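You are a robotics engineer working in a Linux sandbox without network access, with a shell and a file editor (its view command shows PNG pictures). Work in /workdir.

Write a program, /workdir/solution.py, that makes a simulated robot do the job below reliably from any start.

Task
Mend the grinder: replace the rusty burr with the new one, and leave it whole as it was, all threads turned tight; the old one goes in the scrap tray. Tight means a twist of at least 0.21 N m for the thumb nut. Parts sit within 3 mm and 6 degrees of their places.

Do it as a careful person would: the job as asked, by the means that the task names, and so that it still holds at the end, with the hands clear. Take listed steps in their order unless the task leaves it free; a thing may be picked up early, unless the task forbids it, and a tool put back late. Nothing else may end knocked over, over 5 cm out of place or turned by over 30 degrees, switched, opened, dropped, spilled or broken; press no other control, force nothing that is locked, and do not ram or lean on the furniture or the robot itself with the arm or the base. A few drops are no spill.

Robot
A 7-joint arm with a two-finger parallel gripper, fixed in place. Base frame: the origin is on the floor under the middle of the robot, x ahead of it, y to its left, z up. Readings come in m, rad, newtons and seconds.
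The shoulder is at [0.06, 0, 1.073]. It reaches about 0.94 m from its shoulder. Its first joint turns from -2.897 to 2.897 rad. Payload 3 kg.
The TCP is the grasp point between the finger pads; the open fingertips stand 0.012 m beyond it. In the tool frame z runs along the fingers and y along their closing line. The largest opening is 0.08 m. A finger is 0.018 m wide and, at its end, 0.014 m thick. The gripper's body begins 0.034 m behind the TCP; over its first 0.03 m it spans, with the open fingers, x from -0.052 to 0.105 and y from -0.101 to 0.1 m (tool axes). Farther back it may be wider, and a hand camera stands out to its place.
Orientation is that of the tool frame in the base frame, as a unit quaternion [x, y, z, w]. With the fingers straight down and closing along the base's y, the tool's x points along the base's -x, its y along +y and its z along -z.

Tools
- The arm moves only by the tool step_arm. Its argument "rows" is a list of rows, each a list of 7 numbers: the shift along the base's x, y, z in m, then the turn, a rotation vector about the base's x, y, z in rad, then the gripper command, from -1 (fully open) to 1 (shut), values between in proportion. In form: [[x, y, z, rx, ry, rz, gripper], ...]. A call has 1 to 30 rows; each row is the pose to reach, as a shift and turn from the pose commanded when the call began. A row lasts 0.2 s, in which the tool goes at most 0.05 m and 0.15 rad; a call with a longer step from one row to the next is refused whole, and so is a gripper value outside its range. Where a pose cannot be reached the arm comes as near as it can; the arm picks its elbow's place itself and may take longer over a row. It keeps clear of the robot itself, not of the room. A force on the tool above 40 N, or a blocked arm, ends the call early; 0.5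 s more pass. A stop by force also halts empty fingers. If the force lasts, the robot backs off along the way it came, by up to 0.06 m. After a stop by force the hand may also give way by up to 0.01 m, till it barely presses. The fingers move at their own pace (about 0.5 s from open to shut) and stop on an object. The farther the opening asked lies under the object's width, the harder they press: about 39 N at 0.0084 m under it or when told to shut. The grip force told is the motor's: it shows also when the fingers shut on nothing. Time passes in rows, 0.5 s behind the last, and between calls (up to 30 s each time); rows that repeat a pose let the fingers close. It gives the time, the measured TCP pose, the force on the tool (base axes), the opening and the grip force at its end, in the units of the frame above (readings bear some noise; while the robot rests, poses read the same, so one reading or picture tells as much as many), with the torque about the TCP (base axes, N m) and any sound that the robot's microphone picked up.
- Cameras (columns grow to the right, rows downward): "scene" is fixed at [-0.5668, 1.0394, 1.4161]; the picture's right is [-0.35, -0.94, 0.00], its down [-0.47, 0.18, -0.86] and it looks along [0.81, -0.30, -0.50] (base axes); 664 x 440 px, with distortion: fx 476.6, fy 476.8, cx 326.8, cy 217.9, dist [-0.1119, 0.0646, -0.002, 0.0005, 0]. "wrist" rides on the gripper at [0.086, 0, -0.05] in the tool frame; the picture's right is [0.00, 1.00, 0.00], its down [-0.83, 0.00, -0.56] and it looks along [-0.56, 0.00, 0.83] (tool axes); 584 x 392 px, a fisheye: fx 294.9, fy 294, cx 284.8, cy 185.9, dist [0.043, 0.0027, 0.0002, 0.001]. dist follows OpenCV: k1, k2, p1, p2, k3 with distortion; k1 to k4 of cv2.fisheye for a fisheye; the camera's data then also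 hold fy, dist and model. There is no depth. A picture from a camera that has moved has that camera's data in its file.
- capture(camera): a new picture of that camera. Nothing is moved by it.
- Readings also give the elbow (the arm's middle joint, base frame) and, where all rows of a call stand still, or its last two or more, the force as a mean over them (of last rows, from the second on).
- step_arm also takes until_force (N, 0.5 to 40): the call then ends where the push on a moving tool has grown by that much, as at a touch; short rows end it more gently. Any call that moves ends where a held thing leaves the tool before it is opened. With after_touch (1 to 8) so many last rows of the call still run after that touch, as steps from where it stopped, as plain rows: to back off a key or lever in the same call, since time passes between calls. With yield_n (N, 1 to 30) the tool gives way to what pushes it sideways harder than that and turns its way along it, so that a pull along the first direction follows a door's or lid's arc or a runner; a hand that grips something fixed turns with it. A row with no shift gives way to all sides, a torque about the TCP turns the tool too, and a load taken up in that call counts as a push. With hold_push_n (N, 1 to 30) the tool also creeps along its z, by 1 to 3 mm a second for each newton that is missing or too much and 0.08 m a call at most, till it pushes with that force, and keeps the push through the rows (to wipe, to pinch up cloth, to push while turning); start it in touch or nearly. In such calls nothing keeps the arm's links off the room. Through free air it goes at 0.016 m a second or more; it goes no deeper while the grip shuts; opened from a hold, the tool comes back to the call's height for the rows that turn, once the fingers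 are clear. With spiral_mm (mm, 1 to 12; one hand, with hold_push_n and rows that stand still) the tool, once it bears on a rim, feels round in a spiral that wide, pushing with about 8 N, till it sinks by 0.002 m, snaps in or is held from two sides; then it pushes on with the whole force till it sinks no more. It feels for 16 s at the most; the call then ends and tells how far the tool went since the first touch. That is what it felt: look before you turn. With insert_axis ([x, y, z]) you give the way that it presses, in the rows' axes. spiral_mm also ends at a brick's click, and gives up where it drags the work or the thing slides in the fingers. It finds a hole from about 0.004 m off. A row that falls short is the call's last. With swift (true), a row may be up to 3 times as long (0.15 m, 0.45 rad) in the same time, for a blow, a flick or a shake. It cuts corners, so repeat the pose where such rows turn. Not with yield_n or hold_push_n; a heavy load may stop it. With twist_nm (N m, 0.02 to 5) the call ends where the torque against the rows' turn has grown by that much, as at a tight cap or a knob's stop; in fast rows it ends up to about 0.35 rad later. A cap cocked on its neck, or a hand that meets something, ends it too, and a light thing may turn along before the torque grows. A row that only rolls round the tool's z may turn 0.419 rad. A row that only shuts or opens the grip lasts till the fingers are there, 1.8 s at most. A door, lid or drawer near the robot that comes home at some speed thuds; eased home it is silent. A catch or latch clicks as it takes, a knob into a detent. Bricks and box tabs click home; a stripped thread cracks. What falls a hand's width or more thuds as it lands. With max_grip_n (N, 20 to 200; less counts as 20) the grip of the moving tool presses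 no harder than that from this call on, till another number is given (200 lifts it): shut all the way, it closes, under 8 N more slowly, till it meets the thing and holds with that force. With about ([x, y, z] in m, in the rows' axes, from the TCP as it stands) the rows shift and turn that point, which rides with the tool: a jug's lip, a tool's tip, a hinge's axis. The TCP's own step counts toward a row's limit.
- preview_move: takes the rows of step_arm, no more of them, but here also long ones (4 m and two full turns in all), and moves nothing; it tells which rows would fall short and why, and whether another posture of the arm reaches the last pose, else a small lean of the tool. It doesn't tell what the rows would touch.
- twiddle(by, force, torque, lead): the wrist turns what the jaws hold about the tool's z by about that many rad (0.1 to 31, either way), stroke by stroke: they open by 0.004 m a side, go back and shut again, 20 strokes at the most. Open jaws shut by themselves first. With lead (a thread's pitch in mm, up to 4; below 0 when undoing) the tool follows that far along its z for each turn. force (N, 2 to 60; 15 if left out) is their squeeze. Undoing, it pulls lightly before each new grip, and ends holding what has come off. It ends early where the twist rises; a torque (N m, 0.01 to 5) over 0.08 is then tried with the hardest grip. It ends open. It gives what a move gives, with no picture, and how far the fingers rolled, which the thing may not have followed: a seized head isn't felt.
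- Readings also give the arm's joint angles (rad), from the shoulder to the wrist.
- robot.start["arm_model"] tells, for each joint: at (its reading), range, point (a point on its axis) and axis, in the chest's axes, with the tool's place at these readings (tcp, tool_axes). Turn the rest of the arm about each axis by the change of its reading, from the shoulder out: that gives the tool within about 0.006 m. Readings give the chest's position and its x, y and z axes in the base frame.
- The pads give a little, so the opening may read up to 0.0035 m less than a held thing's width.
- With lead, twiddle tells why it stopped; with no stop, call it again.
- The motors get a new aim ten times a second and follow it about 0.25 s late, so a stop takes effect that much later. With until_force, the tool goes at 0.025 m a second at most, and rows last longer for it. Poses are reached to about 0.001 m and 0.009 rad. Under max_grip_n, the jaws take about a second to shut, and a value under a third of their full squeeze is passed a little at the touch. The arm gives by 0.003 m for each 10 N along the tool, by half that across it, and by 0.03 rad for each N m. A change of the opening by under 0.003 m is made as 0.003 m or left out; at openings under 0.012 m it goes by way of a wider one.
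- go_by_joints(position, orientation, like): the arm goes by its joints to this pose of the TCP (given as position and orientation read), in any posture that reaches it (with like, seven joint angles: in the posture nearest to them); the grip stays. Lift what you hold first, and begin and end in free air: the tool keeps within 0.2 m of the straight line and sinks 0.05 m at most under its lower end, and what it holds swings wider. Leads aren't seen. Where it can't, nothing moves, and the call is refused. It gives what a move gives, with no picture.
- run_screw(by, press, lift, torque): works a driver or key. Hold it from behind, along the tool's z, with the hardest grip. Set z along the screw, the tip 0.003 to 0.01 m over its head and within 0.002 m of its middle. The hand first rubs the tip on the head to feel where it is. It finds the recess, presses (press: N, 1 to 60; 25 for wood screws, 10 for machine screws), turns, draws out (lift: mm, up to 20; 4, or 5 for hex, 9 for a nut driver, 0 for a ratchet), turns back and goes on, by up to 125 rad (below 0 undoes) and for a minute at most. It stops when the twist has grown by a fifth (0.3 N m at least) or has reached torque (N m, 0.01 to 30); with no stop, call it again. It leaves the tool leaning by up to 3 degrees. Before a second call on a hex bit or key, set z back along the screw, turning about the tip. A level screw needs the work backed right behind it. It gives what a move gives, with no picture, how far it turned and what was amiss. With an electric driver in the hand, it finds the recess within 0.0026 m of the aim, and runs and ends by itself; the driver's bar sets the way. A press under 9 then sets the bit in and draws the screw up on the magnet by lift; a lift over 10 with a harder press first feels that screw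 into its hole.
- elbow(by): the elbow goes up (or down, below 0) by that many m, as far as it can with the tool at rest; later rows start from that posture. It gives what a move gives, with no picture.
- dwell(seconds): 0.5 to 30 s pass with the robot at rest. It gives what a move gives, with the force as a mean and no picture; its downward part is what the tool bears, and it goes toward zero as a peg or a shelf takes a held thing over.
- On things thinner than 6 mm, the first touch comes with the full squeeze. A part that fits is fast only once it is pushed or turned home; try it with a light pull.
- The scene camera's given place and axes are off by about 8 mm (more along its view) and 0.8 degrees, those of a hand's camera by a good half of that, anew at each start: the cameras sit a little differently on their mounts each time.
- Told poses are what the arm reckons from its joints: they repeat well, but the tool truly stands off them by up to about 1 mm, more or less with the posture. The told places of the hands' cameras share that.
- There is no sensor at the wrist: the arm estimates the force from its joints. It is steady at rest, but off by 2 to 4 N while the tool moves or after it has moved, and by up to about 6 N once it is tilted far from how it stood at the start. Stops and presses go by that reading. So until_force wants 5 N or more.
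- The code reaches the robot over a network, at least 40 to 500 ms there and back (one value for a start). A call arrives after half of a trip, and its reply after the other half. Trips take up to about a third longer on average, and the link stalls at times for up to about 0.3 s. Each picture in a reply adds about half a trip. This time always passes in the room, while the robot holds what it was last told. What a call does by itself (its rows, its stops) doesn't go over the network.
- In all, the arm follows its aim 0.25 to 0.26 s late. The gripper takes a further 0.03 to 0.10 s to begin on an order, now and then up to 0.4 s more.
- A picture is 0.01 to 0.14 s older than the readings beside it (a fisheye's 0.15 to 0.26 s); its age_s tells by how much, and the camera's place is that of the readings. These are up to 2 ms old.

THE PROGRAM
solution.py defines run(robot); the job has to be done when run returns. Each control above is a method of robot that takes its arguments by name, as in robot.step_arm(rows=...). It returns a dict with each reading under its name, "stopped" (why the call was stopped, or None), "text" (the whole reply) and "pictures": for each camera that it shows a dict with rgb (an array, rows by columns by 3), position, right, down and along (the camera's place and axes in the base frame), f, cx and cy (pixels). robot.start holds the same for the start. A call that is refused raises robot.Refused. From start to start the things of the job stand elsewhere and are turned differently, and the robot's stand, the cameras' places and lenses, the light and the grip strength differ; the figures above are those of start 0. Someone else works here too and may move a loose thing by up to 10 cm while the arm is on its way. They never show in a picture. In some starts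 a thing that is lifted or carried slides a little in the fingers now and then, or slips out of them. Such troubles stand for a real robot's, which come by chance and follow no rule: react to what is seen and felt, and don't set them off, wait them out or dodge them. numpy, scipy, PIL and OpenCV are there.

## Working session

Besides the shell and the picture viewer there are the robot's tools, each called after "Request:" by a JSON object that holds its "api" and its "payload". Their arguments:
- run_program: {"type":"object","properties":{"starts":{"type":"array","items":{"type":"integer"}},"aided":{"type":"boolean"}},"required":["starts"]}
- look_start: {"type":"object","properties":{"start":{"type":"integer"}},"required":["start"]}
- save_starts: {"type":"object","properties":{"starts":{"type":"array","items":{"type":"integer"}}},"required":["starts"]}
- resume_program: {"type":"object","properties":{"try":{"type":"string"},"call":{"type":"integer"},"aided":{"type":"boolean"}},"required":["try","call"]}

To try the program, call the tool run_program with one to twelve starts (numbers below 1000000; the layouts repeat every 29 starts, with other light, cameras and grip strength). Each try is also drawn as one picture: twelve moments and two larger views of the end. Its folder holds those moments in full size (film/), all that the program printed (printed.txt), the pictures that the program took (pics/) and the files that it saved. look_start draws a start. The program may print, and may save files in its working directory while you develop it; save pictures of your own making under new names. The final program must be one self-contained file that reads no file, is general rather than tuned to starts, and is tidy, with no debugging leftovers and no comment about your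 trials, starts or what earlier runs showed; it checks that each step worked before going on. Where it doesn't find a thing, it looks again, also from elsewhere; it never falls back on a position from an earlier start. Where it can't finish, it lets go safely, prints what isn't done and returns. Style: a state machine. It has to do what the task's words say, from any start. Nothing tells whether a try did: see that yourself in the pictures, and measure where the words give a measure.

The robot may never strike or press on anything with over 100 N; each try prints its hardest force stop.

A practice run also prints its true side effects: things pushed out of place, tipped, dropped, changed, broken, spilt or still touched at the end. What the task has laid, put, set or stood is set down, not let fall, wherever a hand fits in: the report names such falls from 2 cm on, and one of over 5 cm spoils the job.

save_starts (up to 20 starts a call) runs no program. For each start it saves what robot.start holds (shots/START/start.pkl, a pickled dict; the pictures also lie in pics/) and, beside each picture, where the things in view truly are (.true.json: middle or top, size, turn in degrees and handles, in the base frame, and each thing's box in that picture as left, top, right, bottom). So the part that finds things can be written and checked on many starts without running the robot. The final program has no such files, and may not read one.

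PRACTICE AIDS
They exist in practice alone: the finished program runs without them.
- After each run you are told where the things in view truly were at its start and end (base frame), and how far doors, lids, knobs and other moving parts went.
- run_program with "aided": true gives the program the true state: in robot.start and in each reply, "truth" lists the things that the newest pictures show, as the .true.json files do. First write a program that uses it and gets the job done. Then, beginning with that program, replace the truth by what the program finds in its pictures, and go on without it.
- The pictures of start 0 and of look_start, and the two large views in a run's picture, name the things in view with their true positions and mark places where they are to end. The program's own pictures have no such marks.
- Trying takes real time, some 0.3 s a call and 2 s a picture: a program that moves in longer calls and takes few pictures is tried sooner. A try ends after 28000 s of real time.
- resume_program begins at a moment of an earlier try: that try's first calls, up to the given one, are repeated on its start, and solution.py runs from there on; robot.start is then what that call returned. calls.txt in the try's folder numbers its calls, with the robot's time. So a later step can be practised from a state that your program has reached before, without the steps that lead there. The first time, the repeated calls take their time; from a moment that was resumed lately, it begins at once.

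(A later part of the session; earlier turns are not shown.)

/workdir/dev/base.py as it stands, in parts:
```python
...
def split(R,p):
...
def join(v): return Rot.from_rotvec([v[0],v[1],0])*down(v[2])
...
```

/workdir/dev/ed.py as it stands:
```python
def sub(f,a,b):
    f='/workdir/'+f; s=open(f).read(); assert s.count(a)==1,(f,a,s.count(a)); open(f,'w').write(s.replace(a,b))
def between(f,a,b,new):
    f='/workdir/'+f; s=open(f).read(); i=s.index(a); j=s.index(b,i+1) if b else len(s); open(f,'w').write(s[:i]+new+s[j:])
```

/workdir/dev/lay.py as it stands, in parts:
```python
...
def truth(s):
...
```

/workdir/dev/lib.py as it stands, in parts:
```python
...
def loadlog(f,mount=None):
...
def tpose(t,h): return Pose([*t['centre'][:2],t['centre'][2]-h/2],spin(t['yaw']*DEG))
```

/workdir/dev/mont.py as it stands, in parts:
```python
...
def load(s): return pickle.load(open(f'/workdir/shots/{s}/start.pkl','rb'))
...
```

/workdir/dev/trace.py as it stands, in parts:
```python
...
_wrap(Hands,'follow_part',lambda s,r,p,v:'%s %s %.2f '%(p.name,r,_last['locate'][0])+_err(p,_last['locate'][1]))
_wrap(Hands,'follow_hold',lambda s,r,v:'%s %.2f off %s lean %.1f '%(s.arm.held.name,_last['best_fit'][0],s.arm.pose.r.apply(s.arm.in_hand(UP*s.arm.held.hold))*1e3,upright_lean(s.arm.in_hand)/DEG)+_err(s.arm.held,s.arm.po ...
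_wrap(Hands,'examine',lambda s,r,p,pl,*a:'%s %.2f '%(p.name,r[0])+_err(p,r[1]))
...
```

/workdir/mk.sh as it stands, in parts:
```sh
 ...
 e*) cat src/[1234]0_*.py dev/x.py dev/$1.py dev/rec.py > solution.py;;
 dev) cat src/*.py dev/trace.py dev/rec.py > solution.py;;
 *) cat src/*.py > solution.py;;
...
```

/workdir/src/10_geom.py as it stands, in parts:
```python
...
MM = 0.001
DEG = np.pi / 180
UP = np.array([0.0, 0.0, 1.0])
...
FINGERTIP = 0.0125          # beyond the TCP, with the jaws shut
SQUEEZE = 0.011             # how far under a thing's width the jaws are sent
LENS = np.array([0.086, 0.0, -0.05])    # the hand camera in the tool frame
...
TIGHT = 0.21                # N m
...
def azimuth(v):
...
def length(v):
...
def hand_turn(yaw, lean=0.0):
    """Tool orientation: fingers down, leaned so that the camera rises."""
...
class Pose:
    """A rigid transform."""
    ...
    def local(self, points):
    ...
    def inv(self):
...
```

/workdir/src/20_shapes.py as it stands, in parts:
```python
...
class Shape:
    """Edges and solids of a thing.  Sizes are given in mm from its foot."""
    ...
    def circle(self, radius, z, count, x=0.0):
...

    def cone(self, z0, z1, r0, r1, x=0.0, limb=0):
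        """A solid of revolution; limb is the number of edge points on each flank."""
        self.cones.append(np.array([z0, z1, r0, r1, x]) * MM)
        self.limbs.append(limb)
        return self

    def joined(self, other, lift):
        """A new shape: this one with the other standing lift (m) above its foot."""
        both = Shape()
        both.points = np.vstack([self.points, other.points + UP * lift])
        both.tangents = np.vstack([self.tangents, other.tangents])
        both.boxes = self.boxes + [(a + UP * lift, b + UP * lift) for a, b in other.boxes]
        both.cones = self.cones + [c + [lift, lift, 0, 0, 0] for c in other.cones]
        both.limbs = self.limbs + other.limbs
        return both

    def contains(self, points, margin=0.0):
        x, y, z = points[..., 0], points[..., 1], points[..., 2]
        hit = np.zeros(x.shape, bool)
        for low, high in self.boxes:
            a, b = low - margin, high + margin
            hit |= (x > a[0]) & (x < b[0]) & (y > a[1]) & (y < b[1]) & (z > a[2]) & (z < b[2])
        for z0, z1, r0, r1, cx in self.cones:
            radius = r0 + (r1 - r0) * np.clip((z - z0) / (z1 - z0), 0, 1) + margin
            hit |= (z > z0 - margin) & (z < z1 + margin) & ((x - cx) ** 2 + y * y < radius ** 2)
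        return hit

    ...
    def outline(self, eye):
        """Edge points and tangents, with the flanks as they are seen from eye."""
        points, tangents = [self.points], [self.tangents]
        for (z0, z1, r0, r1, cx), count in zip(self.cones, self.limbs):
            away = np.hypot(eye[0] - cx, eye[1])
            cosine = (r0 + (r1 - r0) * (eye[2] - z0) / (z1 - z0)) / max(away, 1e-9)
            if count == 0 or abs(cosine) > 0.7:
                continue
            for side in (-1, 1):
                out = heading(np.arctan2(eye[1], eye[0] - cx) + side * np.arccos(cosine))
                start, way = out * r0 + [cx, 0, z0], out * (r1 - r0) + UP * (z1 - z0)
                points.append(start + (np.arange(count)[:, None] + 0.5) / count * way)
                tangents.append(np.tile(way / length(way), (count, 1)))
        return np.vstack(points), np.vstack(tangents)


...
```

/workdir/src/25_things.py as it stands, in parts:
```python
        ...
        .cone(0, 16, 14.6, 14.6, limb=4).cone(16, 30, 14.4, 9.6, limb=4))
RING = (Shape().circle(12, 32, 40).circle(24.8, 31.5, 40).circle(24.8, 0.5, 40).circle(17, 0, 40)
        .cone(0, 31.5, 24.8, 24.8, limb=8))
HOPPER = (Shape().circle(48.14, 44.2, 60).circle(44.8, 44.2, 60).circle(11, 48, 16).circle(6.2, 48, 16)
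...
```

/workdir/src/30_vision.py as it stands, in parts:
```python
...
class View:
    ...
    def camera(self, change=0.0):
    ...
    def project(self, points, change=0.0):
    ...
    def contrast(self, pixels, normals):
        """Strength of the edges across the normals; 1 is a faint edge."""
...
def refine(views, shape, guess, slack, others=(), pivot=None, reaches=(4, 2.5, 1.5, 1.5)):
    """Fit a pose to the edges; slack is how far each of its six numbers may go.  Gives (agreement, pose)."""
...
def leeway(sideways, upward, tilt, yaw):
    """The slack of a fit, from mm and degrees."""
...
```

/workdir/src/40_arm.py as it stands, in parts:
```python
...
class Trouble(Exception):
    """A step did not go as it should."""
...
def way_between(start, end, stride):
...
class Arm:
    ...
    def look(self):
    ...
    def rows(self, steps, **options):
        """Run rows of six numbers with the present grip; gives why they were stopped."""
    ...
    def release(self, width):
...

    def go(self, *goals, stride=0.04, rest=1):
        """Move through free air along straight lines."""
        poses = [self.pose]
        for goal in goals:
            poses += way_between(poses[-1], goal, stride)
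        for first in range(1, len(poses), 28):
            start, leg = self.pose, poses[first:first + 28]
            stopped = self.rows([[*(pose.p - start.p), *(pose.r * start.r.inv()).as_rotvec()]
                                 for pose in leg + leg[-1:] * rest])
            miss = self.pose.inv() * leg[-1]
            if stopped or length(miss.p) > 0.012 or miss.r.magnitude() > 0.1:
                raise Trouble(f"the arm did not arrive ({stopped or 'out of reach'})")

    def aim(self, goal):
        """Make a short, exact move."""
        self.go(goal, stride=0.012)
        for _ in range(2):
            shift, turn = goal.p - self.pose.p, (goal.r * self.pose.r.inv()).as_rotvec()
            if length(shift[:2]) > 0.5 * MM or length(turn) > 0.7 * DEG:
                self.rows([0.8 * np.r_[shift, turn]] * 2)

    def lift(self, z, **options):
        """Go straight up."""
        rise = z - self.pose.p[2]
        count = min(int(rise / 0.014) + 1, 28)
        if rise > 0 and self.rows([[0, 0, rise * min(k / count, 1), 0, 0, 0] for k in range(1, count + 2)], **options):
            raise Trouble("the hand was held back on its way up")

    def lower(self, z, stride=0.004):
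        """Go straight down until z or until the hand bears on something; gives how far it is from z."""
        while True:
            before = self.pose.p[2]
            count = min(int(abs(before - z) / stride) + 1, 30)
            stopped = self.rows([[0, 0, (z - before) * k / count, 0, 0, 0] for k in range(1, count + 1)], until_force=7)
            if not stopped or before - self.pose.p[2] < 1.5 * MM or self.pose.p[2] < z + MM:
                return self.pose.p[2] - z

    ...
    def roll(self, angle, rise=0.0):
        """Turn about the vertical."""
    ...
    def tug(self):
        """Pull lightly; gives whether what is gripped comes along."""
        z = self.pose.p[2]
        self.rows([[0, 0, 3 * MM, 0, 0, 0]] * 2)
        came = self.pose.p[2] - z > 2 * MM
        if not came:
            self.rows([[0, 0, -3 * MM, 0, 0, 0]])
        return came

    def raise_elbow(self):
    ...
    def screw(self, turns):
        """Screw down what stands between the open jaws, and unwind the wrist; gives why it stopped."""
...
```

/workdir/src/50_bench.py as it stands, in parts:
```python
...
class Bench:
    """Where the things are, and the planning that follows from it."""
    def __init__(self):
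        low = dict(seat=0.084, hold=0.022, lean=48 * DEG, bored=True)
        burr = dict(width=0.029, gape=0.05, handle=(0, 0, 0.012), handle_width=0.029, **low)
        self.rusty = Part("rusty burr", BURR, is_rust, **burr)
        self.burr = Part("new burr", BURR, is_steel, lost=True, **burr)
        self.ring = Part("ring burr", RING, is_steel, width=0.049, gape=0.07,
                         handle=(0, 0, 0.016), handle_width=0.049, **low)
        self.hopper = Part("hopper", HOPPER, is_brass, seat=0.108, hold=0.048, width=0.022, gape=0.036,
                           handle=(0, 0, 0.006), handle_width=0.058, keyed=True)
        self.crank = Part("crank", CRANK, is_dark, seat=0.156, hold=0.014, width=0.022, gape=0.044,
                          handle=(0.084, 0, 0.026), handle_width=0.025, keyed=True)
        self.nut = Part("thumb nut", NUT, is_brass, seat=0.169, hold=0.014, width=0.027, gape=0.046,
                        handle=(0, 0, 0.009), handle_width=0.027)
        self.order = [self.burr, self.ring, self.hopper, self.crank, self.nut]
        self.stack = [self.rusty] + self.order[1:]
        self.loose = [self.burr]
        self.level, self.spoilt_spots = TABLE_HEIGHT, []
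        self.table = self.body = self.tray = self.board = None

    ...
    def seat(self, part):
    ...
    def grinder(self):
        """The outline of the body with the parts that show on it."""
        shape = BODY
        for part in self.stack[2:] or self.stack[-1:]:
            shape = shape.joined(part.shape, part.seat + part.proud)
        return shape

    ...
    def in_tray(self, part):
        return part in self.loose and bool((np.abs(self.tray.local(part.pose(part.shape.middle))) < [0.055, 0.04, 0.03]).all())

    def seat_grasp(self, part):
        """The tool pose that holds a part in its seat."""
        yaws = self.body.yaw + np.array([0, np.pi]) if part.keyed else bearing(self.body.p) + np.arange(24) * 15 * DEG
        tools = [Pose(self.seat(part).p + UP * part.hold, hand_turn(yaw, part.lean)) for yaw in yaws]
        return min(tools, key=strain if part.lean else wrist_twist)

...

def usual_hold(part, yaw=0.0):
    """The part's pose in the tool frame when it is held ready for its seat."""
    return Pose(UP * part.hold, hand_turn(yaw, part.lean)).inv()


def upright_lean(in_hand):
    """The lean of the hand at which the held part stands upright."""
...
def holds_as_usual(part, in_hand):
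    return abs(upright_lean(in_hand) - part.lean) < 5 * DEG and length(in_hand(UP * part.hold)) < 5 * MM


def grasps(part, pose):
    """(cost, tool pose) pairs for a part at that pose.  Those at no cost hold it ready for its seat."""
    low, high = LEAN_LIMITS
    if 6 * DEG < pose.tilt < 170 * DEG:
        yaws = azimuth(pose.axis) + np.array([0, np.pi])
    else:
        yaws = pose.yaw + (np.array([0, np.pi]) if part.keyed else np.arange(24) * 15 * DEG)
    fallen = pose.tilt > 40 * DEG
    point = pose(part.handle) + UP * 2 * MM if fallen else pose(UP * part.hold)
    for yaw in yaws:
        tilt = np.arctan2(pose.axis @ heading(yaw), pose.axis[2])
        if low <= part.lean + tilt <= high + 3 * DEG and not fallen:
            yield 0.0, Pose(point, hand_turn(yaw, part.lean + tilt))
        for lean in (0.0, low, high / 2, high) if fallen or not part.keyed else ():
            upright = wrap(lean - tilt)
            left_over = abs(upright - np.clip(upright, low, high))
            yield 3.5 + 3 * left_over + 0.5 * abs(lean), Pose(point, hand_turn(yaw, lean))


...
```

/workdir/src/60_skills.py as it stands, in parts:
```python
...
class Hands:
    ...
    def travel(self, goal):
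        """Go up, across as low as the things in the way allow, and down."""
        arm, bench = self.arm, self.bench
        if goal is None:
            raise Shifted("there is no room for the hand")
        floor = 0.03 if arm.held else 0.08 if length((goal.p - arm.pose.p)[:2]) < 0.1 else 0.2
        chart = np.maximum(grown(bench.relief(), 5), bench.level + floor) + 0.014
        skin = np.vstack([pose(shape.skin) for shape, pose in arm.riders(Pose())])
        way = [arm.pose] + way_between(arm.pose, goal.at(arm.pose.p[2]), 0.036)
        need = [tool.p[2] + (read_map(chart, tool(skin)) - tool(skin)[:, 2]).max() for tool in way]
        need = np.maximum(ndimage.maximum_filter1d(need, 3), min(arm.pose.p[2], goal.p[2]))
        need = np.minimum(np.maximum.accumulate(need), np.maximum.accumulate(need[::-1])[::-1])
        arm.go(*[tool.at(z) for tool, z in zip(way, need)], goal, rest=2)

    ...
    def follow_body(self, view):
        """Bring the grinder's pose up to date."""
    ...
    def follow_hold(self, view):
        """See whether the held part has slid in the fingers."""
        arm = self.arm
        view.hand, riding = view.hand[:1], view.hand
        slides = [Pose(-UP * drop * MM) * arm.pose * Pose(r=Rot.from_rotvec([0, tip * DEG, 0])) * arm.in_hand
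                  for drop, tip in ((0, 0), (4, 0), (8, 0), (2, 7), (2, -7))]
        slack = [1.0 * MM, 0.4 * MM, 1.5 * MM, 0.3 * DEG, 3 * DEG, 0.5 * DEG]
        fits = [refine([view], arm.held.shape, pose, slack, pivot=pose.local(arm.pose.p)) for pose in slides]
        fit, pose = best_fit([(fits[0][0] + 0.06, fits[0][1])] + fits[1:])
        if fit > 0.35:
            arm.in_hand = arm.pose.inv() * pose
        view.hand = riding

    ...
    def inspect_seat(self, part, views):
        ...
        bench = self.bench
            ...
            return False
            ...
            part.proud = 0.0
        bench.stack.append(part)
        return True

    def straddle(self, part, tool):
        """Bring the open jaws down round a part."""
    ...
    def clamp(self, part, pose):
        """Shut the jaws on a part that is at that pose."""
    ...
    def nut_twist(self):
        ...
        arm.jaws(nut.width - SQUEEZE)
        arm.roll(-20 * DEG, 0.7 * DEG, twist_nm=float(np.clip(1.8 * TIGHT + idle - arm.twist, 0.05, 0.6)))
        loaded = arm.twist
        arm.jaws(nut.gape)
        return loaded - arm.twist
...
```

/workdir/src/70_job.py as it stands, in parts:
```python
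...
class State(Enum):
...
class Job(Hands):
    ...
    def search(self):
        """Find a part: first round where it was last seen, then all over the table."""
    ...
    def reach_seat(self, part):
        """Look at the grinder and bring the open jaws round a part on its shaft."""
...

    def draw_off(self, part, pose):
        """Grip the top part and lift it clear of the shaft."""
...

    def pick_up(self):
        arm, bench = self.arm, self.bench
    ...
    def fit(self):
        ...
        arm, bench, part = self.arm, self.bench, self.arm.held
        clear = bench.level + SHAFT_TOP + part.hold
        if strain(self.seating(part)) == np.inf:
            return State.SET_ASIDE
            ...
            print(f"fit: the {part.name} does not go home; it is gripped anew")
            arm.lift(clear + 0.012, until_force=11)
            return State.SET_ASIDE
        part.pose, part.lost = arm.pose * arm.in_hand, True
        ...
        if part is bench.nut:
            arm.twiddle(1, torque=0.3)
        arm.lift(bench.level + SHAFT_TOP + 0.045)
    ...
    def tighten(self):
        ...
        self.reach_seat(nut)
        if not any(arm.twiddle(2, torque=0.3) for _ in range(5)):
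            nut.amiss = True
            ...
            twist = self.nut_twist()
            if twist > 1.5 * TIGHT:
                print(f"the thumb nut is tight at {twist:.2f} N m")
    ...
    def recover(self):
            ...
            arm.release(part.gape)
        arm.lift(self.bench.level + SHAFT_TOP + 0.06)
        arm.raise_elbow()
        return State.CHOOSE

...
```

View /workdir/view/m.jpg

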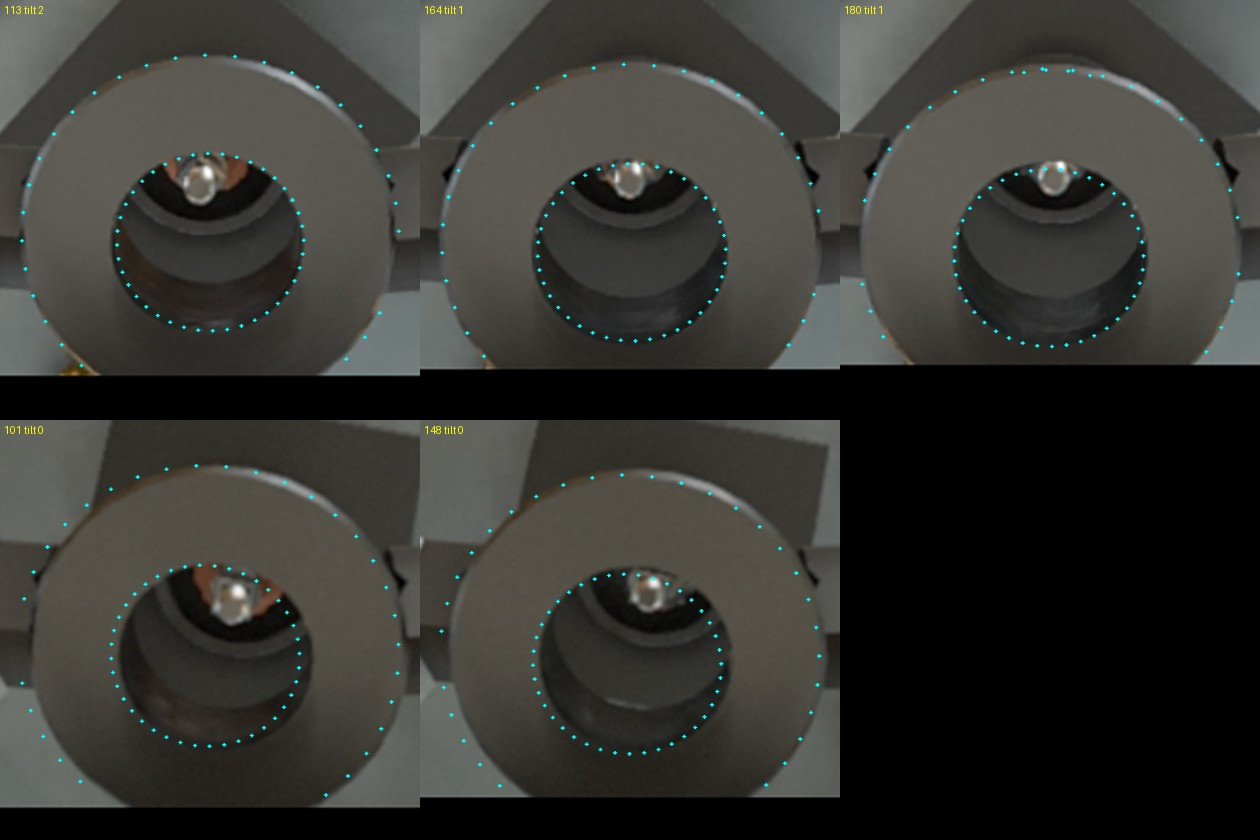

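```bash
cd /workdir && cat >> dev/lib.py <<'E'
import re
def loadrun(run):
    V,m,T=loadlog(run)
    m.error=np.array(re.search(r'mount \[(.*)\]',open(sorted(glob.glob(f'/workdir/runs/{run}'))[0]+'/trace.txt').read()).group(1).split(),float)*1e-3
    return V
E
cat > dev/t5.py <<'E'
exec(open('/workdir/dev/lib.py').read())
R=np.arange(10,27,.125); Z=np.arange(-1,34,.25); tot=[]
TOP=Shape().circle(12.25,32,40).circle(24.8,31.5,40).cone(0,31.5,24.8,24.8,limb=8)
for run,idx in(('024_start29',(113,164,180,119,157,173,188,189,104,105)),('023_start37',(101,148,107,143,158)),('024_start17',(98,160))):
    V=loadrun(run)
    for i in idx:
        if i not in V: continue
        v=V[i]; t=v.truth['ring burr']; p=tpose(t,.032)
        f,p=refine([v],TOP,p,leeway(2,.01,0,0),reaches=(8,4,2,1.5))
        e=p.local(v.camera().p); a=azimuth(e)+np.pi+np.linspace(-.9,.9,25)
        c,s=np.cos(a),np.sin(a)
        P=np.stack([R[:,None,None]*c+0*Z[None,:,None],R[:,None,None]*s+0*Z[None,:,None],0*R[:,None,None]+Z[None,:,None]+0*c],-1)*MM
        px=v.project(p(P)); w=v.project(p(P+np.c_[-s,c,0*c]*1e-4))-px; n=w[...,::-1]*[1,-1]/length(w)[...,None]
        C=np.sqrt(v.contrast(px.reshape(-1,25,2),n.reshape(-1,25,2))).mean(1).reshape(len(R),len(Z))
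        print(run,i,'%.2f'%f,e*1e3); tot.append(C)
M=np.mean(tot,0)
pk=(M>=ndimage.maximum_filter(M,9))&(M>.75)
for r,z in zip(*np.where(pk)): print(R[r],Z[z],round(M[r,z],2))
im=cv2.applyColorMap(np.clip((M.T[::-1]-.3)*220,0,255).astype(np.uint8),cv2.COLORMAP_JET)
cv2.imwrite('/workdir/view/m.jpg',cv2.resize(im,None,fx=4,fy=4))
E
python3 dev/t5.py
```

```text
024_start29 113 0.71 [ 16.73  12.73 115.36]
024_start29 164 0.54 [ 18.32  13.47 115.77]
024_start29 180 0.73 [ 18.98  14.2  114.46]
024_start29 119 0.56 [ 25.58  13.77 173.3 ]
024_start29 157 0.60 [ 19.4   14.08 169.67]
024_start29 173 0.59 [ 19.42  13.1  170.08]
024_start29 189 0.73 [ 35.94 -86.27 155.7 ]
024_start29 105 0.75 [-31.49 -93.64 164.59]
023_start37 101 0.67 [  1.66  19.77 114.95]
023_start37 148 0.63 [  0.53  19.62 112.08]
023_start37 107 0.57 [  1.43  16.74 175.84]
023_start37 143 0.59 [  1.27  19.08 168.97]
023_start37 158 0.73 [ 88.36  -8.67 158.47]
024_start17 98 0.64 [  3.75  18.92 126.21]
024_start17 160 0.66 [  7.43  17.12 125.91]
10.0 -0.25 0.88
10.25 33.75 1.17
10.75 28.0 1.3
12.625 31.5 1.43
14.875 22.5 1.28
16.0 2.5 1.72
16.625 0.25 1.72
23.625 33.25 1.65
26.75 32.75 0.76
```

View /workdir/view/m.jpg

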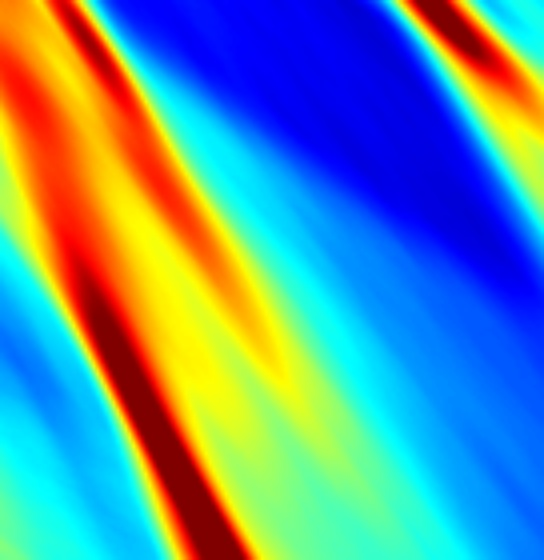

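```bash
cd /workdir && python3 - <<'E'
import sys; sys.path.insert(0,'dev')
from ed import *
f='src/20_shapes.py'
sub(f,'''x=0.0, limb=0):
        """A solid of revolution; limb is the number of edge points on each flank."""
        self.cones.append(np.array([z0, z1, r0, r1, x]) * MM)''','''x=0.0, limb=0, bore=(0, 0)):
        """A solid of revolution; limb is the number of edge points on each flank."""
        self.cones.append(np.array([z0, z1, r0, r1, x, *bore]) * MM)''')
sub(f,'[lift, lift, 0, 0, 0]','[lift, lift, 0, 0, 0, 0, 0]')
sub(f,'''        for z0, z1, r0, r1, cx in self.cones:
            radius = r0 + (r1 - r0) * np.clip((z - z0) / (z1 - z0), 0, 1) + margin
            hit |= (z > z0 - margin) & (z < z1 + margin) & ((x - cx) ** 2 + y * y < radius ** 2)
''','''        for z0, z1, r0, r1, cx, b0, b1 in self.cones:
            share, out = np.clip((z - z0) / (z1 - z0), 0, 1), np.hypot(x - cx, y)
            hit |= ((z > z0 - margin) & (z < z1 + margin)
                    & (out < r0 + (r1 - r0) * share + margin) & (out >= b0 + (b1 - b0) * share - margin))
''')
sub(f,'''        for z0, z1, r0, r1, cx in self.cones:
            a, t''','''        for z0, z1, r0, r1, cx, *_ in self.cones:
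            a, t''')
sub(f,'for (z0, z1, r0, r1, cx), count','for (z0, z1, r0, r1, cx, *_), count')
sub('src/25_things.py','''RING = (Shape().circle(12, 32, 40).circle(24.8, 31.5, 40).circle(24.8, 0.5, 40).circle(17, 0, 40)
        .cone(0, 31.5, 24.8, 24.8, limb=8))''','''RING = (Shape().circle(12.4, 32, 40).circle(24.8, 31, 40).circle(24.8, 0.5, 40).circle(16.6, 0, 60)
        .cone(0, 31, 24.8, 24.8, limb=8, bore=(16.6, 12.5)))''')
sub('src/50_bench.py','self.stack[2:] or self.stack[-1:]','self.stack[2:] or self.stack')
sub('src/40_arm.py','''        self.rows([[0, 0, 3 * MM, 0, 0, 0]] * 2)
        came = self.pose.p[2] - z > 2 * MM
        if not came:
            self.rows([[0, 0, -3 * MM, 0, 0, 0]])''','''        self.rows([[0, 0, 4 * MM, 0, 0, 0]] * 2)
        came = self.pose.p[2] - z > 1.3 * MM
        if not came:
            self.rows([[0, 0, -4 * MM, 0, 0, 0]])''')
E
cat > dev/t6.py <<'E'
exec(open('/workdir/dev/lib.py').read())
for run,idx in(('024_start29',(113,164,165,180)),('023_start37',(101,148)),('024_start17',(98,160))):
    V=loadrun(run)
    for i in idx:
        v=V[i]; tool=v.hand[0][1]; b=Bench(); t=v.truth['ring burr']; out=[]
        for tip in (0,7,-7):
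            g=tool*Pose(r=Rot.from_rotvec([0,tip*DEG,0]))*usual_hold(b.ring)
            f,p=refine([v],RING,g,[1.0*MM,.8*MM,1.5*MM,.3*DEG,3*DEG,.5*DEG],pivot=g.local(tool.p),reaches=(9,6,4,2.5,1.5,1.5))
            h=tool.inv()*p
            out.append('%.2f lean %.1f off %s'%(f,upright_lean(h)/DEG,np.round(tool.r.apply(h(UP*.022))*1e3,1)))
        print(i,t['tilt'],out)
E
python3 dev/t6.py
```

```text
113 2 ['0.77 lean 45.3 off [2.3 0.8 0.3]', '0.77 lean 45.3 off [2.3 0.8 0.3]', '0.55 lean 61.9 off [-0.  -0.2 -0.6]']
164 1 ['0.84 lean 48.4 off [ 0.1 -0.4  0.8]', '0.84 lean 48.3 off [ 0.1 -0.4  0.8]', '0.84 lean 48.4 off [ 0.1 -0.4  0.8]']
165 1 ['0.83 lean 48.4 off [ 0.1 -0.4  0.9]', '0.82 lean 48.3 off [ 0.1 -0.4  0.9]', '0.82 lean 48.4 off [ 0.1 -0.4  0.9]']
180 1 ['0.78 lean 48.3 off [-0.4 -0.2  0.9]', '0.78 lean 48.3 off [-0.4 -0.2  0.9]', '0.78 lean 48.4 off [-0.4 -0.2  0.9]']
101 0 ['0.72 lean 47.5 off [-0.3 -0.3 -0.1]', '0.72 lean 47.5 off [-0.3 -0.3 -0.1]', '0.72 lean 47.5 off [-0.3 -0.3 -0.1]']
148 0 ['0.79 lean 48.1 off [-0.4  0.1  2.5]', '0.76 lean 48.0 off [-0.4  0.1  2.5]', '0.78 lean 48.1 off [-0.4  0.1  2.5]']
98 0 ['0.71 lean 47.5 off [-0.   0.   0.2]', '0.71 lean 47.4 off [-0.   0.   0.2]', '0.71 lean 47.5 off [-0.   0.   0.1]']
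160 0 ['0.65 lean 48.3 off [-0.6 -0.4  1. ]', '0.65 lean 48.2 off [-0.6 -0.4  1. ]', '0.65 lean 48.3 off [-0.6 -0.4  0.9]']
```

```bash
cd /workdir && cat > dev/lg.py <<'E'
import sys,pickle,glob,numpy as np
run=sorted(glob.glob(f'/workdir/runs/{sys.argv[1]}'))[0]
L=pickle.load(open(run+'/log.pkl','rb'))
a,b=int(sys.argv[2]),int(sys.argv[3]); names=sys.argv[4:]; prev=None
def s(v,k=1,d=0): return ' '.join('%.*f'%(d,x*k) for x in v)
for i,(n,kw,o) in list(enumerate(L))[a:b]:
    k=' '.join(f'{x[:5]}={round(y,2) if isinstance(y,float) else y}' for x,y in kw.items() if x not in('rows','camera','insert_axis'))
    if 'rows' in kw: r=kw['rows'][-1]; k+=' n%d [%s|%s|%.0f]'%(len(kw['rows']),s(r[:3],1e3),s(r[3:6],57.3),(1-r[6])*40)
    t=' '.join('<%s y%.0f t%s>'%(s(t['centre'],1e3),t['yaw'],t['tilt']) for x in names for t in o.get('truth',[]) if x in t['name'] and 'centre' in t)
    t,prev=(t if t!=prev else ''),t
    if 'position' in o: print(i,n[:5].replace('step_',''),k,'>',s(o['position'],1e3,1),'F',s(o['wrist_force']),'Tz',o['wrist_torque'][2],'op %.1f'%(o['opening']*1e3),(o['stopped'] or '')[:60],o.get('sound',''),t)
    elif 'refused' in o: print(i,n,o)
    else: print(i,n[:3],t)
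E
python3 dev/lg.py 024_start29 92 99 ring body;python3 dev/lg.py 024_start29 108 115 ring body; python3 dev/lg.py 024_start29 216 223 crank
```

```text
92   n3 [0 -1 -20|-0 -0 -0|70] > 402.6 522.1 929.8 F 0 1 0 Tz 0.19 op 69.7   <402 523 820 y-11 t0> <402 523 810 y-11 t0>
93   n2 [-0 1 0|-0 -0 -0|70] > 401.4 523.6 930.0 F -0 -0 2 Tz 0.19 op 69.7   
94   n2 [0 -1 0|0 0 -0|70] > 402.8 522.0 930.2 F -0 0 0 Tz 0.18 op 69.7   
95  until=7 n21 [0 0 -104|0 0 0|70] > 402.2 523.0 825.6 F 2 0 2 Tz 0.19 op 69.7   
96   n2 [0 0 0|0 0 0|38] > 401.9 522.5 826.4 F 0 2 5 Tz 0.19 op 49.4   
97  until=11 n9 [0 0 107|0 0 0|38] > 402.6 523.2 885.5 F 2 -1 1 Tz 0.12 op 37.7 stopped in row 5: the held thing left the tool; the commande  <401 524 820 y-15 t0> <402 523 810 y-11 t0>
98   n2 [0 0 0|0 0 0|70] > 402.7 523.1 885.2 F 2 -1 1 Tz 0.13 op 69.7   
108 cap <401 524 820 y-15 t0> <402 523 810 y-11 t0>
109   n3 [0 1 -20|0 0 -0|70] > 402.2 523.4 929.7 F 1 -2 0 Tz 0.39 op 69.7   
110  until=7 n21 [0 0 -104|0 0 0|70] > 402.0 523.1 825.3 F -0 1 2 Tz 0.07 op 69.7   
111   n2 [0 0 0|0 0 0|38] > 401.6 524.0 826.2 F 0 4 4 Tz -0.06 op 49.4   <404 525 820 y-11 t0> <404 526 810 y-15 t0>
112  until=11 n9 [0 0 108|0 0 0|38] > 402.7 523.6 932.9 F 1 0 -2 Tz 0.17 op 49.4   <405 524 927 y-12 t2> <404 526 810 y-15 t0>
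113 cap 
114   n11 [-44 -124 -172|-2 5 4|38] > 357.8 398.3 760.6 F 0 -0 -1 Tz 0.14 op 49.4   <359 399 754 y-8 t3> <404 526 810 y-15 t0>
216   n3 [0 0 -14|-0 0 -1|11] > 403.7 526.2 921.5 F 1 0 1 Tz -0.01 op 21.8   <447 515 928 y-14 t1>
217  until=7 n18 [0 0 -35|0 0 0|11] > 403.3 526.8 898.1 F -1 0 -0 Tz -0.05 op 21.8 stopped in row 15: the force on the tool changed by as much   <446 516 904 y-15 t1>
218  until=7 n6 [0 0 -12|0 0 0|11] > 403.1 526.7 888.5 F -3 0 2 Tz -0.14 op 21.8 stopped in row 6: the force on the tool changed by as much a  <446 516 895 y-15 t1>
219  until=7 n2 [0 0 -2|0 0 0|11] > 403.1 526.7 888.4 F -4 -1 7 Tz -0.15 op 21.8   <446 516 895 y-15 t0>
220   n2 [0 0 0|0 0 0|44] > 403.0 526.5 888.4 F -1 1 2 Tz -0.12 op 43.7   <448 515 893 y-15 t9>
221   n6 [0 0 56|0 0 0|44] > 404.5 525.7 943.1 F -0 2 1 Tz -0.2 op 43.7   
222 cap 
```

```bash
cd /workdir && python3 - <<'E'
import pickle,numpy as np
np.set_printoptions(precision=1,suppress=True)
L=pickle.load(open('runs/024_start29/log.pkl','rb'))
cmd=np.array(L[0][2]['position'])
for i,(n,kw,o) in enumerate(L[:135]):
    if n=='step_arm':
        d=np.array(kw['rows'][-1][:3]); cmd=cmd+d
        if o['stopped'] or 'out of reach' in o['text']: cmd=np.array(o['position']); print(i,'reset')
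        elif np.abs(d).max()>0 and i>36: print(i,(d*1e3).round(1),(o['position']-cmd)*1e3, 'u' if 'until_force' in kw else '')
    elif 'position' in o and i: cmd=np.array(o['position']); print(i,n)
E
```

```text
31 reset
32 reset
38 [66.  -1.6 66.4] [ 0.3  0.3 -0.1] 
41 [-118.6  131.6   44.6] [ 0.2  0.7 -0.1] 
43 [ -0.1  -0.5 -20. ] [0.5 0.6 0.2] 
44 [  0.    0.  -27.5] [0.4 0.7 0.2] u
45 twiddle
47 twiddle
48 twiddle
49 twiddle
52 [ 0.   0.  11.6] [ 0.6 -0.4  0.2] u
53 elbow
55 [-141.6   -2.4 -173.4] [-0.3  0.5  0.1] 
56 reset
57 reset
59 [ 0.   0.  60.5] [ 0.5 -0.1 -0.1] 
62 [141.2   3.  155.4] [ 0.3  0.3 -0.3] 
64 [  0.1  -0.2 -20. ] [0.5 0.5 0.1] 
65 [  0.    0.  -40.3] [ 0.3 -0.1 -0.4] u
67 [ 0.   0.  36.4] [-0.4 -0.1 -0.3] u
69 [  19.5  137.9 -174.5] [ 0.  -0.  -0.5] 
70 reset
71 reset
73 [ 0.   0.  60.3] [-0.1 -0.8  0.1] 
76 [ -19.2 -137.5  156.6] [ 0.1 -0.7 -0. ] 
78 [ -0.  -0. -20.] [ 0.1 -0.5 -0.3] 
79 [  0.    0.  -53.7] [ 0.1 -0.5  0.1] u
81 [ 0.   0.  83.5] [ 0.2 -0.2 -0.2] u
83 [ 158.3   16.6 -172.9] [-0.2 -0.4  0. ] 
84 reset
85 reset
87 [ 0.   0.  60.1] [ 0.  -1.1 -0.5] 
90 [-158.1  -16.3  121.5] [-0.1 -0.5  0.1] 
92 [  0.3  -0.9 -20. ] [ 0.5 -1.1 -0.3] 
93 [-0.5  0.5  0.3] [-0.2 -0.2 -0.4] 
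94 [ 0.5 -0.7  0.2] [ 0.7 -1.1 -0.3] 
95 [   0.     0.  -104.4] [ 0.1 -0.1 -0.5] u
97 reset
99 [ 0.   0.  74.6] [-0.1  0.  -0.1] 
100 elbow
102 [ 12.   -8.5 -36.7] [-0.6  0.1  0.5] 
104 [-20.2  -4.4  -0.5] [0.3 0.1 0.6] 
107 [ 7.4 12.3 26.6] [ 0.1 -0.4  0.2] 
109 [  0.1   0.7 -20. ] [ 0.4 -0.   0.4] 
110 [   0.     0.  -103.9] [ 0.2 -0.3 -0.1] u
112 [  0.    0.  107.6] [ 0.9  0.2 -0.1] u
114 [ -44.2 -124.4 -172.2] [ 0.2 -0.8 -0.2] 
115 reset
116 reset
118 [ 0.   0.  59.6] [-0.4 -0.5 -0.3] 
121 [ 44.3 124.4 147.5] [-0.1 -0.6  0.2] 
123 [  2.2   3.  -20. ] [ 0.  -0.5 -0.3] 
124 [   0.     0.  -104.1] [ 0.  -0.1 -0.2] u
126 [  0.    0.  107.9] [-0.3 -0.6 -0.2] u
127 [-164.   165.7 -145. ] [-0.2 -0.5  0. ] 
129 [ -3.7   0.8 -23.3] [-0.1 -0.5  0.1] 
130 reset
131 [ 0.   0.  -5.8] [-0.2  0.6  3.9] u
133 [ 0.   0.  62.1] [ 0.6 -0.6  0.5] 
```

```bash
cd /workdir && python3 - <<'E'
import sys; sys.path.insert(0,'dev')
from ed import *
sub('src/10_geom.py','SQUEEZE = ','GRIP_POINT = np.array([0.0, 0.0, 0.003])    # where parts are held, in the tool frame\nSQUEEZE = ')
f='src/40_arm.py'
between(f,'        for _ in range(2):\n            shift, turn','    def lower(','''        shift, turn = goal.p - self.pose.p, (goal.r * self.pose.r.inv()).as_rotvec()
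        if length(shift[:2]) > 0.5 * MM or length(turn) > 0.7 * DEG:
            self.rows([0.6 * np.r_[shift, turn]] * 2)

    def lift(self, z):
        """Go straight up, unless the hand is held back; gives whether it got there."""
        rise = z - self.pose.p[2]
        count = min(int(rise / 0.014) + 1, 28)
        return rise < MM or not self.rows([[0, 0, rise * min(k / count, 1), 0, 0, 0] for k in range(1, count + 2)],
                                          until_force=11)

''')
between(f,'    def go(self','        for first in','''    def go(self, *goals, stride=0.04, rest=1, careful_below=0.0):
        """Move through free air along straight lines; under a given height, slowly."""
        poses = [self.pose]
        for goal in goals:
            for pose in way_between(poses[-1], goal, stride):
                poses += way_between(poses[-1], pose, 0.012) if pose.p[2] < careful_below else [pose]
''')
f='src/50_bench.py'
sub(f,'seat=0.108, hold=0.048','seat=0.108, hold=0.045')
sub(f,'seat=0.156, hold=0.014','seat=0.156, hold=0.011')
sub(f,'seat=0.169, hold=0.014','seat=0.169, hold=0.011')
sub(f,'tools = [Pose(self.seat(part).p + UP * part.hold, hand_turn(yaw, part.lean)) for','tools = [gripping(self.seat(part).p + UP * part.hold, yaw, part.lean) for')
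sub(f,'def usual_hold(part, yaw=0.0):','''def gripping(point, yaw, lean):
    """The tool pose that grips at a point."""
    return Pose(point, hand_turn(yaw, lean)) * Pose(-GRIP_POINT)


def usual_hold(part):''')
sub(f,'return Pose(UP * part.hold, hand_turn(yaw, part.lean)).inv()','return gripping(UP * part.hold, 0.0, part.lean).inv()')
sub(f,'length(in_hand(UP * part.hold)) < 5 * MM','length(in_hand(UP * part.hold) - GRIP_POINT) < 5 * MM')
sub(f,'point = pose(part.handle) + UP * 2 * MM if fallen','point = pose(part.handle) if fallen')
sub(f,'Pose(point, hand_turn(yaw, part.lean + tilt))','gripping(point, yaw, part.lean + tilt)')
sub(f,'0.5 * abs(lean), Pose(point, hand_turn(yaw, lean))','0.5 * abs(lean), gripping(point, yaw, lean)')
sub(f,'''        return part in self.loose and bool(''','''        if part not in self.loose or part.lost:
            return False
        return bool(''')
f='src/60_skills.py'
sub(f,'goal, rest=2)','goal, rest=2, careful_below=bench.level + 0.17)')
sub(f,'''slack = [1.0 * MM, 0.4 * MM, 1.5 * MM, 0.3 * DEG, 3 * DEG, 0.5 * DEG]
        fits = [refine([view], arm.held.shape, pose, slack, pivot=pose.local(arm.pose.p)) for pose in slides]''','''slack = [1.0 * MM, 0.6 * MM, 1.5 * MM, 0.3 * DEG, 3 * DEG, 0.5 * DEG]
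        fits = [refine([view], arm.held.shape, pose, slack, pivot=pose.local(arm.pose.p), reaches=(7, 4, 2.5, 1.5, 1.5))
                for pose in slides]''')
sub(f,'''        arm.roll(-20 * DEG, 0.7 * DEG, twist_nm=float(np.clip(1.8 * TIGHT + idle - arm.twist, 0.05, 0.6)))
''','''        for _ in range(36):
            arm.roll(-0.8 * DEG)
            if arm.twist - idle > 1.7 * TIGHT:
                break
''')
f='src/70_job.py'
between(f,'    def draw_off(','    def pick_up(','''    def draw_off(self):
        """Lift the gripped top part clear of the shaft."""
        arm, bench = self.arm, self.bench
        part, z = bench.stack.pop(), arm.pose.p[2]
        if not arm.lift(bench.level + SHAFT_TOP + part.hold + 0.016):
            arm.lower(z)
            arm.release(part.gape)
            bench.stack.append(part)
            raise Trouble(f"the {part.name} catches on the shaft")
        part.proud, part.amiss = 0.0, False
        self.follow_body(arm.look())

    def unscrew(self):
        """Undo the thumb nut by half turns, and try after each whether it is free."""
        arm, nut = self.arm, self.bench.nut
        self.tight = False
        self.reach_seat(nut)
        for stroke in range(16):
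            arm.roll(-np.pi if stroke else -np.pi / 2)
            self.clamp(nut, arm.pose * usual_hold(nut))
            arm.roll(np.pi, PITCH / 2)
            if arm.tug():
                self.draw_off()
                return State.CHOOSE
            arm.release(nut.width + 0.011)
            nut.proud = min(nut.proud + PITCH / 2, THREAD_LENGTH)
        raise Trouble("the thumb nut does not come off")

    def take_off(self):
        part = self.bench.stack[-1]
        self.reach_seat(part)
        self.clamp(part, self.bench.seat(part))
        self.draw_off()
        return State.CHOOSE

''')
sub(f,'clear = bench.level + SHAFT_TOP + part.hold\n','clear = bench.level + SHAFT_TOP + part.hold + GRIP_POINT[2]\n')
sub(f,'arm.twiddle(1, torque=0.3)','arm.screw(1)')
sub(f,'arm.twiddle(2, torque=0.3)','arm.screw(2)')
sub(f,'''            arm.lift(clear + 0.012, until_force=11)
''','''            bench.stack.append(part)
            part.proud, part.amiss = short, True
            self.draw_off()
''')
sub(f,'twist > 1.5 * TIGHT','twist > 1.4 * TIGHT')
sub(f,'''        arm.lift(self.bench.level + SHAFT_TOP + 0.06)
        arm.raise_elbow()
''','''        if not arm.lift(self.bench.level + SHAFT_TOP + 0.06):
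            raise Trouble("the hand is held back")
        arm.raise_elbow()
''')
sub('dev/trace.py','s.arm.in_hand(UP*s.arm.held.hold))*1e3','s.arm.in_hand(UP*s.arm.held.hold)-GRIP_POINT)*1e3')
E
./mk.sh dev
```

```text
1642 solution.py
```

Request:
{"api": "run_program", "payload": {"starts": [38,25,3,12,22,26], "aided": true}}

```text
start 38: the program ran to its end; ended at 520 s after 240 calls; force stops 0; side effects: none; picture: runs/027_start38/film.png
truly, at the start (base frame, m): hand grinder body middle [0.708, 0.041, 0.81], turned -46.0 degrees; new burr middle [0.54, -0.222, 0.739], turned 95.0 degrees; ring burr middle [0.708, 0.041, 0.82], turned -46.0 degrees; bean hopper middle [0.708, 0.041, 0.852], turned -46.0 degrees; grinder crank middle [0.738, 0.01, 0.895], turned -46.0 degrees; thumb nut middle [0.708, 0.041, 0.898], turned -46.0 degrees; mill scrap top [0.638, 0.247, 0.724], turned -87.0 degrees
truly, at the end (base frame, m): hand grinder body middle [0.708, 0.042, 0.81], turned -46.0 degrees; new burr middle [0.54, -0.222, 0.739], turned 95.0 degrees; ring burr middle [0.799, -0.16, 0.744], turned -54.0 degrees; bean hopper middle [0.801, 0.16, 0.744], turned -101.0 degrees; grinder crank middle [0.516, 0.073, 0.739], turned -171.0 degrees; thumb nut middle [0.62, -0.06, 0.729], turned 24.0 degrees; rusty burr middle [0.633, 0.249, 0.739], turned -23.0 degrees; mill scrap top [0.638, 0.247, 0.724], turned -87.0 degrees; scrap tray middle [0.638, 0.247, 0.734], turned -87.0 degrees; grinder parts board middle [0.702, -0.239, 0.73], turned -88.0 degrees
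pick_up: the arm did not arrive (out of reach)
pick_up: the arm did not arrive (out of reach)
pick_up: the arm did not arrive (out of reach)
pick_up: the arm did not arrive (out of reach)
pick_up: the arm did not arrive (out of reach)
pick_up: the arm did not arrive (out of reach)
pick_up: the arm did not arrive (out of reach)
pick_up: the arm did not arrive (out of reach)
pick_up: the arm did not arrive (out of reach)
pick_up: the arm did not arrive (out of reach)
pick_up: the arm did not arrive (out of reach)
pick_up: the arm did not arrive (out of reach)
pick_up: the arm did not arrive (out of reach)
pick_up: the arm did not arrive (out of reach)
pick_up: the arm did not arrive (out of reach)
pick_up: the arm did not arrive (out of reach)
pick_up: the arm did not arrive (out of reach)
give up: the arm did not arrive (out of reach)
not done: fit the new burr, fit the ring burr, fit the hopper, fit the crank, fit the thumb nut, tighten the thumb nut

start 25: the program ran to its end; ended at 993 s after 404 calls; force stops 0; side effects: none; picture: runs/027_start25/film.png
truly, at the start (base frame, m): hand grinder body middle [0.272, 0.659, 0.81], turned -37.0 degrees; new burr middle [0.131, 0.712, 0.735], turned 108.0 degrees; ring burr middle [0.272, 0.659, 0.82], turned -37.0 degrees; bean hopper middle [0.272, 0.659, 0.852], turned -37.0 degrees; grinder crank middle [0.306, 0.633, 0.895], turned -37.0 degrees; thumb nut middle [0.272, 0.659, 0.898], turned -37.0 degrees; mill scrap top [0.024, 0.775, 0.724], turned -39.0 degrees; grinder parts board middle [0.537, 0.541, 0.73], turned -18.0 degrees
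truly, at the end (base frame, m): hand grinder body middle [-0.08, 0.504, 0.81], turned 97.0 degrees; new burr middle [-0.08, 0.504, 0.819], turned 9.0 degrees; ring burr middle [-0.081, 0.505, 0.82], turned 96.0 degrees; bean hopper middle [-0.08, 0.504, 0.852], turned 104.0 degrees; grinder crank middle [-0.086, 0.547, 0.892], turned 97.0 degrees; thumb nut middle [-0.08, 0.504, 0.901], turned 19.0 degrees; rusty burr middle [0.022, 0.772, 0.739], turned -4.0 degrees; mill scrap top [0.024, 0.775, 0.724], turned -39.0 degrees
pick_up: the hopper is not where it was
the thumb nut is tight at 0.41 N m
check: the arm did not arrive (out of reach)
check: the grinder is not where it was
the grinder is mended; its nut is within 1.8 mm of its old height

start 3: the program ran to its end; ended at 1015 s after 385 calls; force stops 0; side effects: none; picture: runs/027_start3/film.png
truly, at the start (base frame, m): hand grinder body middle [0.387, 0.536, 0.81], turned -80.0 degrees; new burr middle [0.276, 0.44, 0.735], turned 42.0 degrees; ring burr middle [0.387, 0.536, 0.82], turned -80.0 degrees; bean hopper middle [0.387, 0.536, 0.852], turned -80.0 degrees; grinder crank middle [0.395, 0.494, 0.895], turned -80.0 degrees; thumb nut middle [0.387, 0.536, 0.898], turned -80.0 degrees; rusty burr middle [0.387, 0.536, 0.819], turned -80.0 degrees; mill scrap top [0.24, 0.652, 0.724], turned -74.0 degrees; scrap tray middle [0.24, 0.652, 0.734], turned -74.0 degrees
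truly, at the end (base frame, m): hand grinder body middle [0.387, 0.536, 0.81], turned -80.0 degrees; new burr middle [0.386, 0.536, 0.819], turned 26.0 degrees; ring burr middle [0.386, 0.536, 0.82], turned -79.0 degrees; bean hopper middle [0.386, 0.537, 0.852], turned -78.0 degrees; grinder crank middle [0.391, 0.494, 0.895], turned -85.0 degrees; thumb nut middle [0.387, 0.536, 0.898], turned -2.0 degrees; rusty burr middle [0.237, 0.65, 0.739], turned -78.0 degrees; mill scrap top [0.24, 0.652, 0.724], turned -74.0 degrees
pick_up: the fingers met something on their way to the thumb nut
pick_up: the fingers met something on their way to the thumb nut
pick_up: the fingers met something on their way to the thumb nut
pick_up: the fingers met something on their way to the thumb nut
the thumb nut is tight at 0.40 N m
the grinder is mended; its nut is within 0.3 mm of its old height

start 12: the program ran to its end; ended at 923 s after 366 calls; force stops 0; side effects: none; picture: runs/027_start12/film.png
truly, at the start (base frame, m): hand grinder body middle [0.519, 0.641, 0.81], turned -4.0 degrees; new burr middle [0.611, 0.387, 0.743], turned -101.0 degrees; ring burr middle [0.519, 0.641, 0.82], turned -4.0 degrees; bean hopper middle [0.519, 0.641, 0.852], turned -4.0 degrees; grinder crank middle [0.561, 0.638, 0.895], turned -4.0 degrees; thumb nut middle [0.519, 0.641, 0.898], turned -4.0 degrees; rusty burr middle [0.519, 0.641, 0.819], turned -4.0 degrees; mill scrap top [0.312, 0.746, 0.724], turned -55.0 degrees
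truly, at the end (base frame, m): hand grinder body middle [0.519, 0.642, 0.81], turned -6.0 degrees; new burr middle [0.519, 0.643, 0.819], turned -4.0 degrees; ring burr middle [0.519, 0.643, 0.82], turned -6.0 degrees; bean hopper middle [0.519, 0.642, 0.852], turned -7.0 degrees; grinder crank middle [0.476, 0.647, 0.895], turned 173.0 degrees; thumb nut middle [0.519, 0.642, 0.898], turned 66.0 degrees; rusty burr middle [0.311, 0.743, 0.739], turned 14.0 degrees; mill scrap top [0.312, 0.746, 0.724], turned -55.0 degrees
pick_up: the jaws did not close on the hopper
the thumb nut is tight at 0.43 N m
the grinder is mended; its nut is within 0.1 mm of its old height

start 22: the program ran to its end; ended at 940 s after 365 calls; force stops 0; side effects: none; picture: runs/027_start22/film.png
truly, at the start (base frame, m): hand grinder body middle [0.317, 0.541, 0.81], turned -7.0 degrees; new burr middle [0.373, 0.418, 0.735], turned 76.0 degrees; ring burr middle [0.317, 0.541, 0.82], turned -7.0 degrees; bean hopper middle [0.317, 0.541, 0.852], turned -7.0 degrees; grinder crank middle [0.359, 0.536, 0.895], turned -7.0 degrees; thumb nut middle [0.317, 0.541, 0.898], turned -7.0 degrees; rusty burr middle [0.317, 0.541, 0.819], turned -7.0 degrees; mill scrap top [0.16, 0.728, 0.724], turned -31.0 degrees
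truly, at the end (base frame, m): hand grinder body middle [0.317, 0.541, 0.81], turned -8.0 degrees; new burr middle [0.316, 0.541, 0.819], turned 51.0 degrees; ring burr middle [0.317, 0.542, 0.82], turned -8.0 degrees; bean hopper middle [0.316, 0.542, 0.852], turned -7.0 degrees; grinder crank middle [0.359, 0.533, 0.895], turned -11.0 degrees; thumb nut middle [0.317, 0.541, 0.898], turned 46.0 degrees; rusty burr middle [0.16, 0.728, 0.739], turned 20.0 degrees; mill scrap top [0.16, 0.728, 0.724], turned -31.0 degrees
pick_up: the crank is not where it was
the thumb nut is tight at 0.47 N m
the grinder is mended; its nut is within 0.1 mm of its old height

start 26: the program ran to its end; ended at 471 s after 242 calls; force stops 0; side effects: mill ring is still touched; picture: runs/027_start26/film.png
truly, at the start (base frame, m): hand grinder body middle [0.398, 0.419, 0.81], turned 30.0 degrees; new burr middle [0.604, 0.439, 0.74], turned 122.0 degrees; ring burr middle [0.398, 0.419, 0.82], turned 30.0 degrees; bean hopper middle [0.398, 0.419, 0.852], turned 30.0 degrees; grinder crank middle [0.435, 0.441, 0.895], turned 30.0 degrees; thumb nut middle [0.398, 0.419, 0.898], turned 30.0 degrees; rusty burr middle [0.398, 0.419, 0.819], turned 30.0 degrees; mill scrap top [0.301, 0.635, 0.724], turned -24.0 degrees
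truly, at the end (base frame, m): hand grinder body middle [0.398, 0.42, 0.81], turned 30.0 degrees; new burr middle [0.604, 0.439, 0.74], turned 122.0 degrees; ring burr middle [0.176, 0.439, 1.093], turned -90.0 degrees; bean hopper middle [0.26, 0.38, 0.744], turned 40.0 degrees; grinder crank middle [0.474, 0.604, 0.739], turned 35.0 degrees; thumb nut middle [0.421, 0.28, 0.729], turned 121.0 degrees; rusty burr middle [0.398, 0.42, 0.819], turned 30.0 degrees; mill scrap top [0.301, 0.635, 0.724], turned -24.0 degrees; scrap tray middle [0.301, 0.635, 0.734], turned -24.0 degrees
set_aside: the arm did not arrive (out of reach)
set_aside: the arm did not arrive (out of reach)
set_aside: the arm did not arrive (out of reach)
set_aside: the arm did not arrive (out of reach)
set_aside: the arm did not arrive (out of reach)
set_aside: the arm did not arrive (out of reach)
set_aside: the arm did not arrive (out of reach)
set_aside: the arm did not arrive (out of reach)
set_aside: the arm did not arrive (out of reach)
set_aside: the arm did not arrive (out of reach)
set_aside: the arm did not arrive (out of reach)
set_aside: the arm did not arrive (out of reach)
set_aside: the arm did not arrive (out of reach)
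set_aside: the arm did not arrive (out of reach)
set_aside: the arm did not arrive (out of reach)
set_aside: the arm did not arrive (out of reach)
set_aside: the arm did not arrive (out of reach)
give up: the arm did not arrive (out of reach)
not done: fit the new burr, fit the ring burr, fit the hopper, fit the crank, fit the thumb nut, put the rusty burr in the scrap tray, tighten the thumb nut
```

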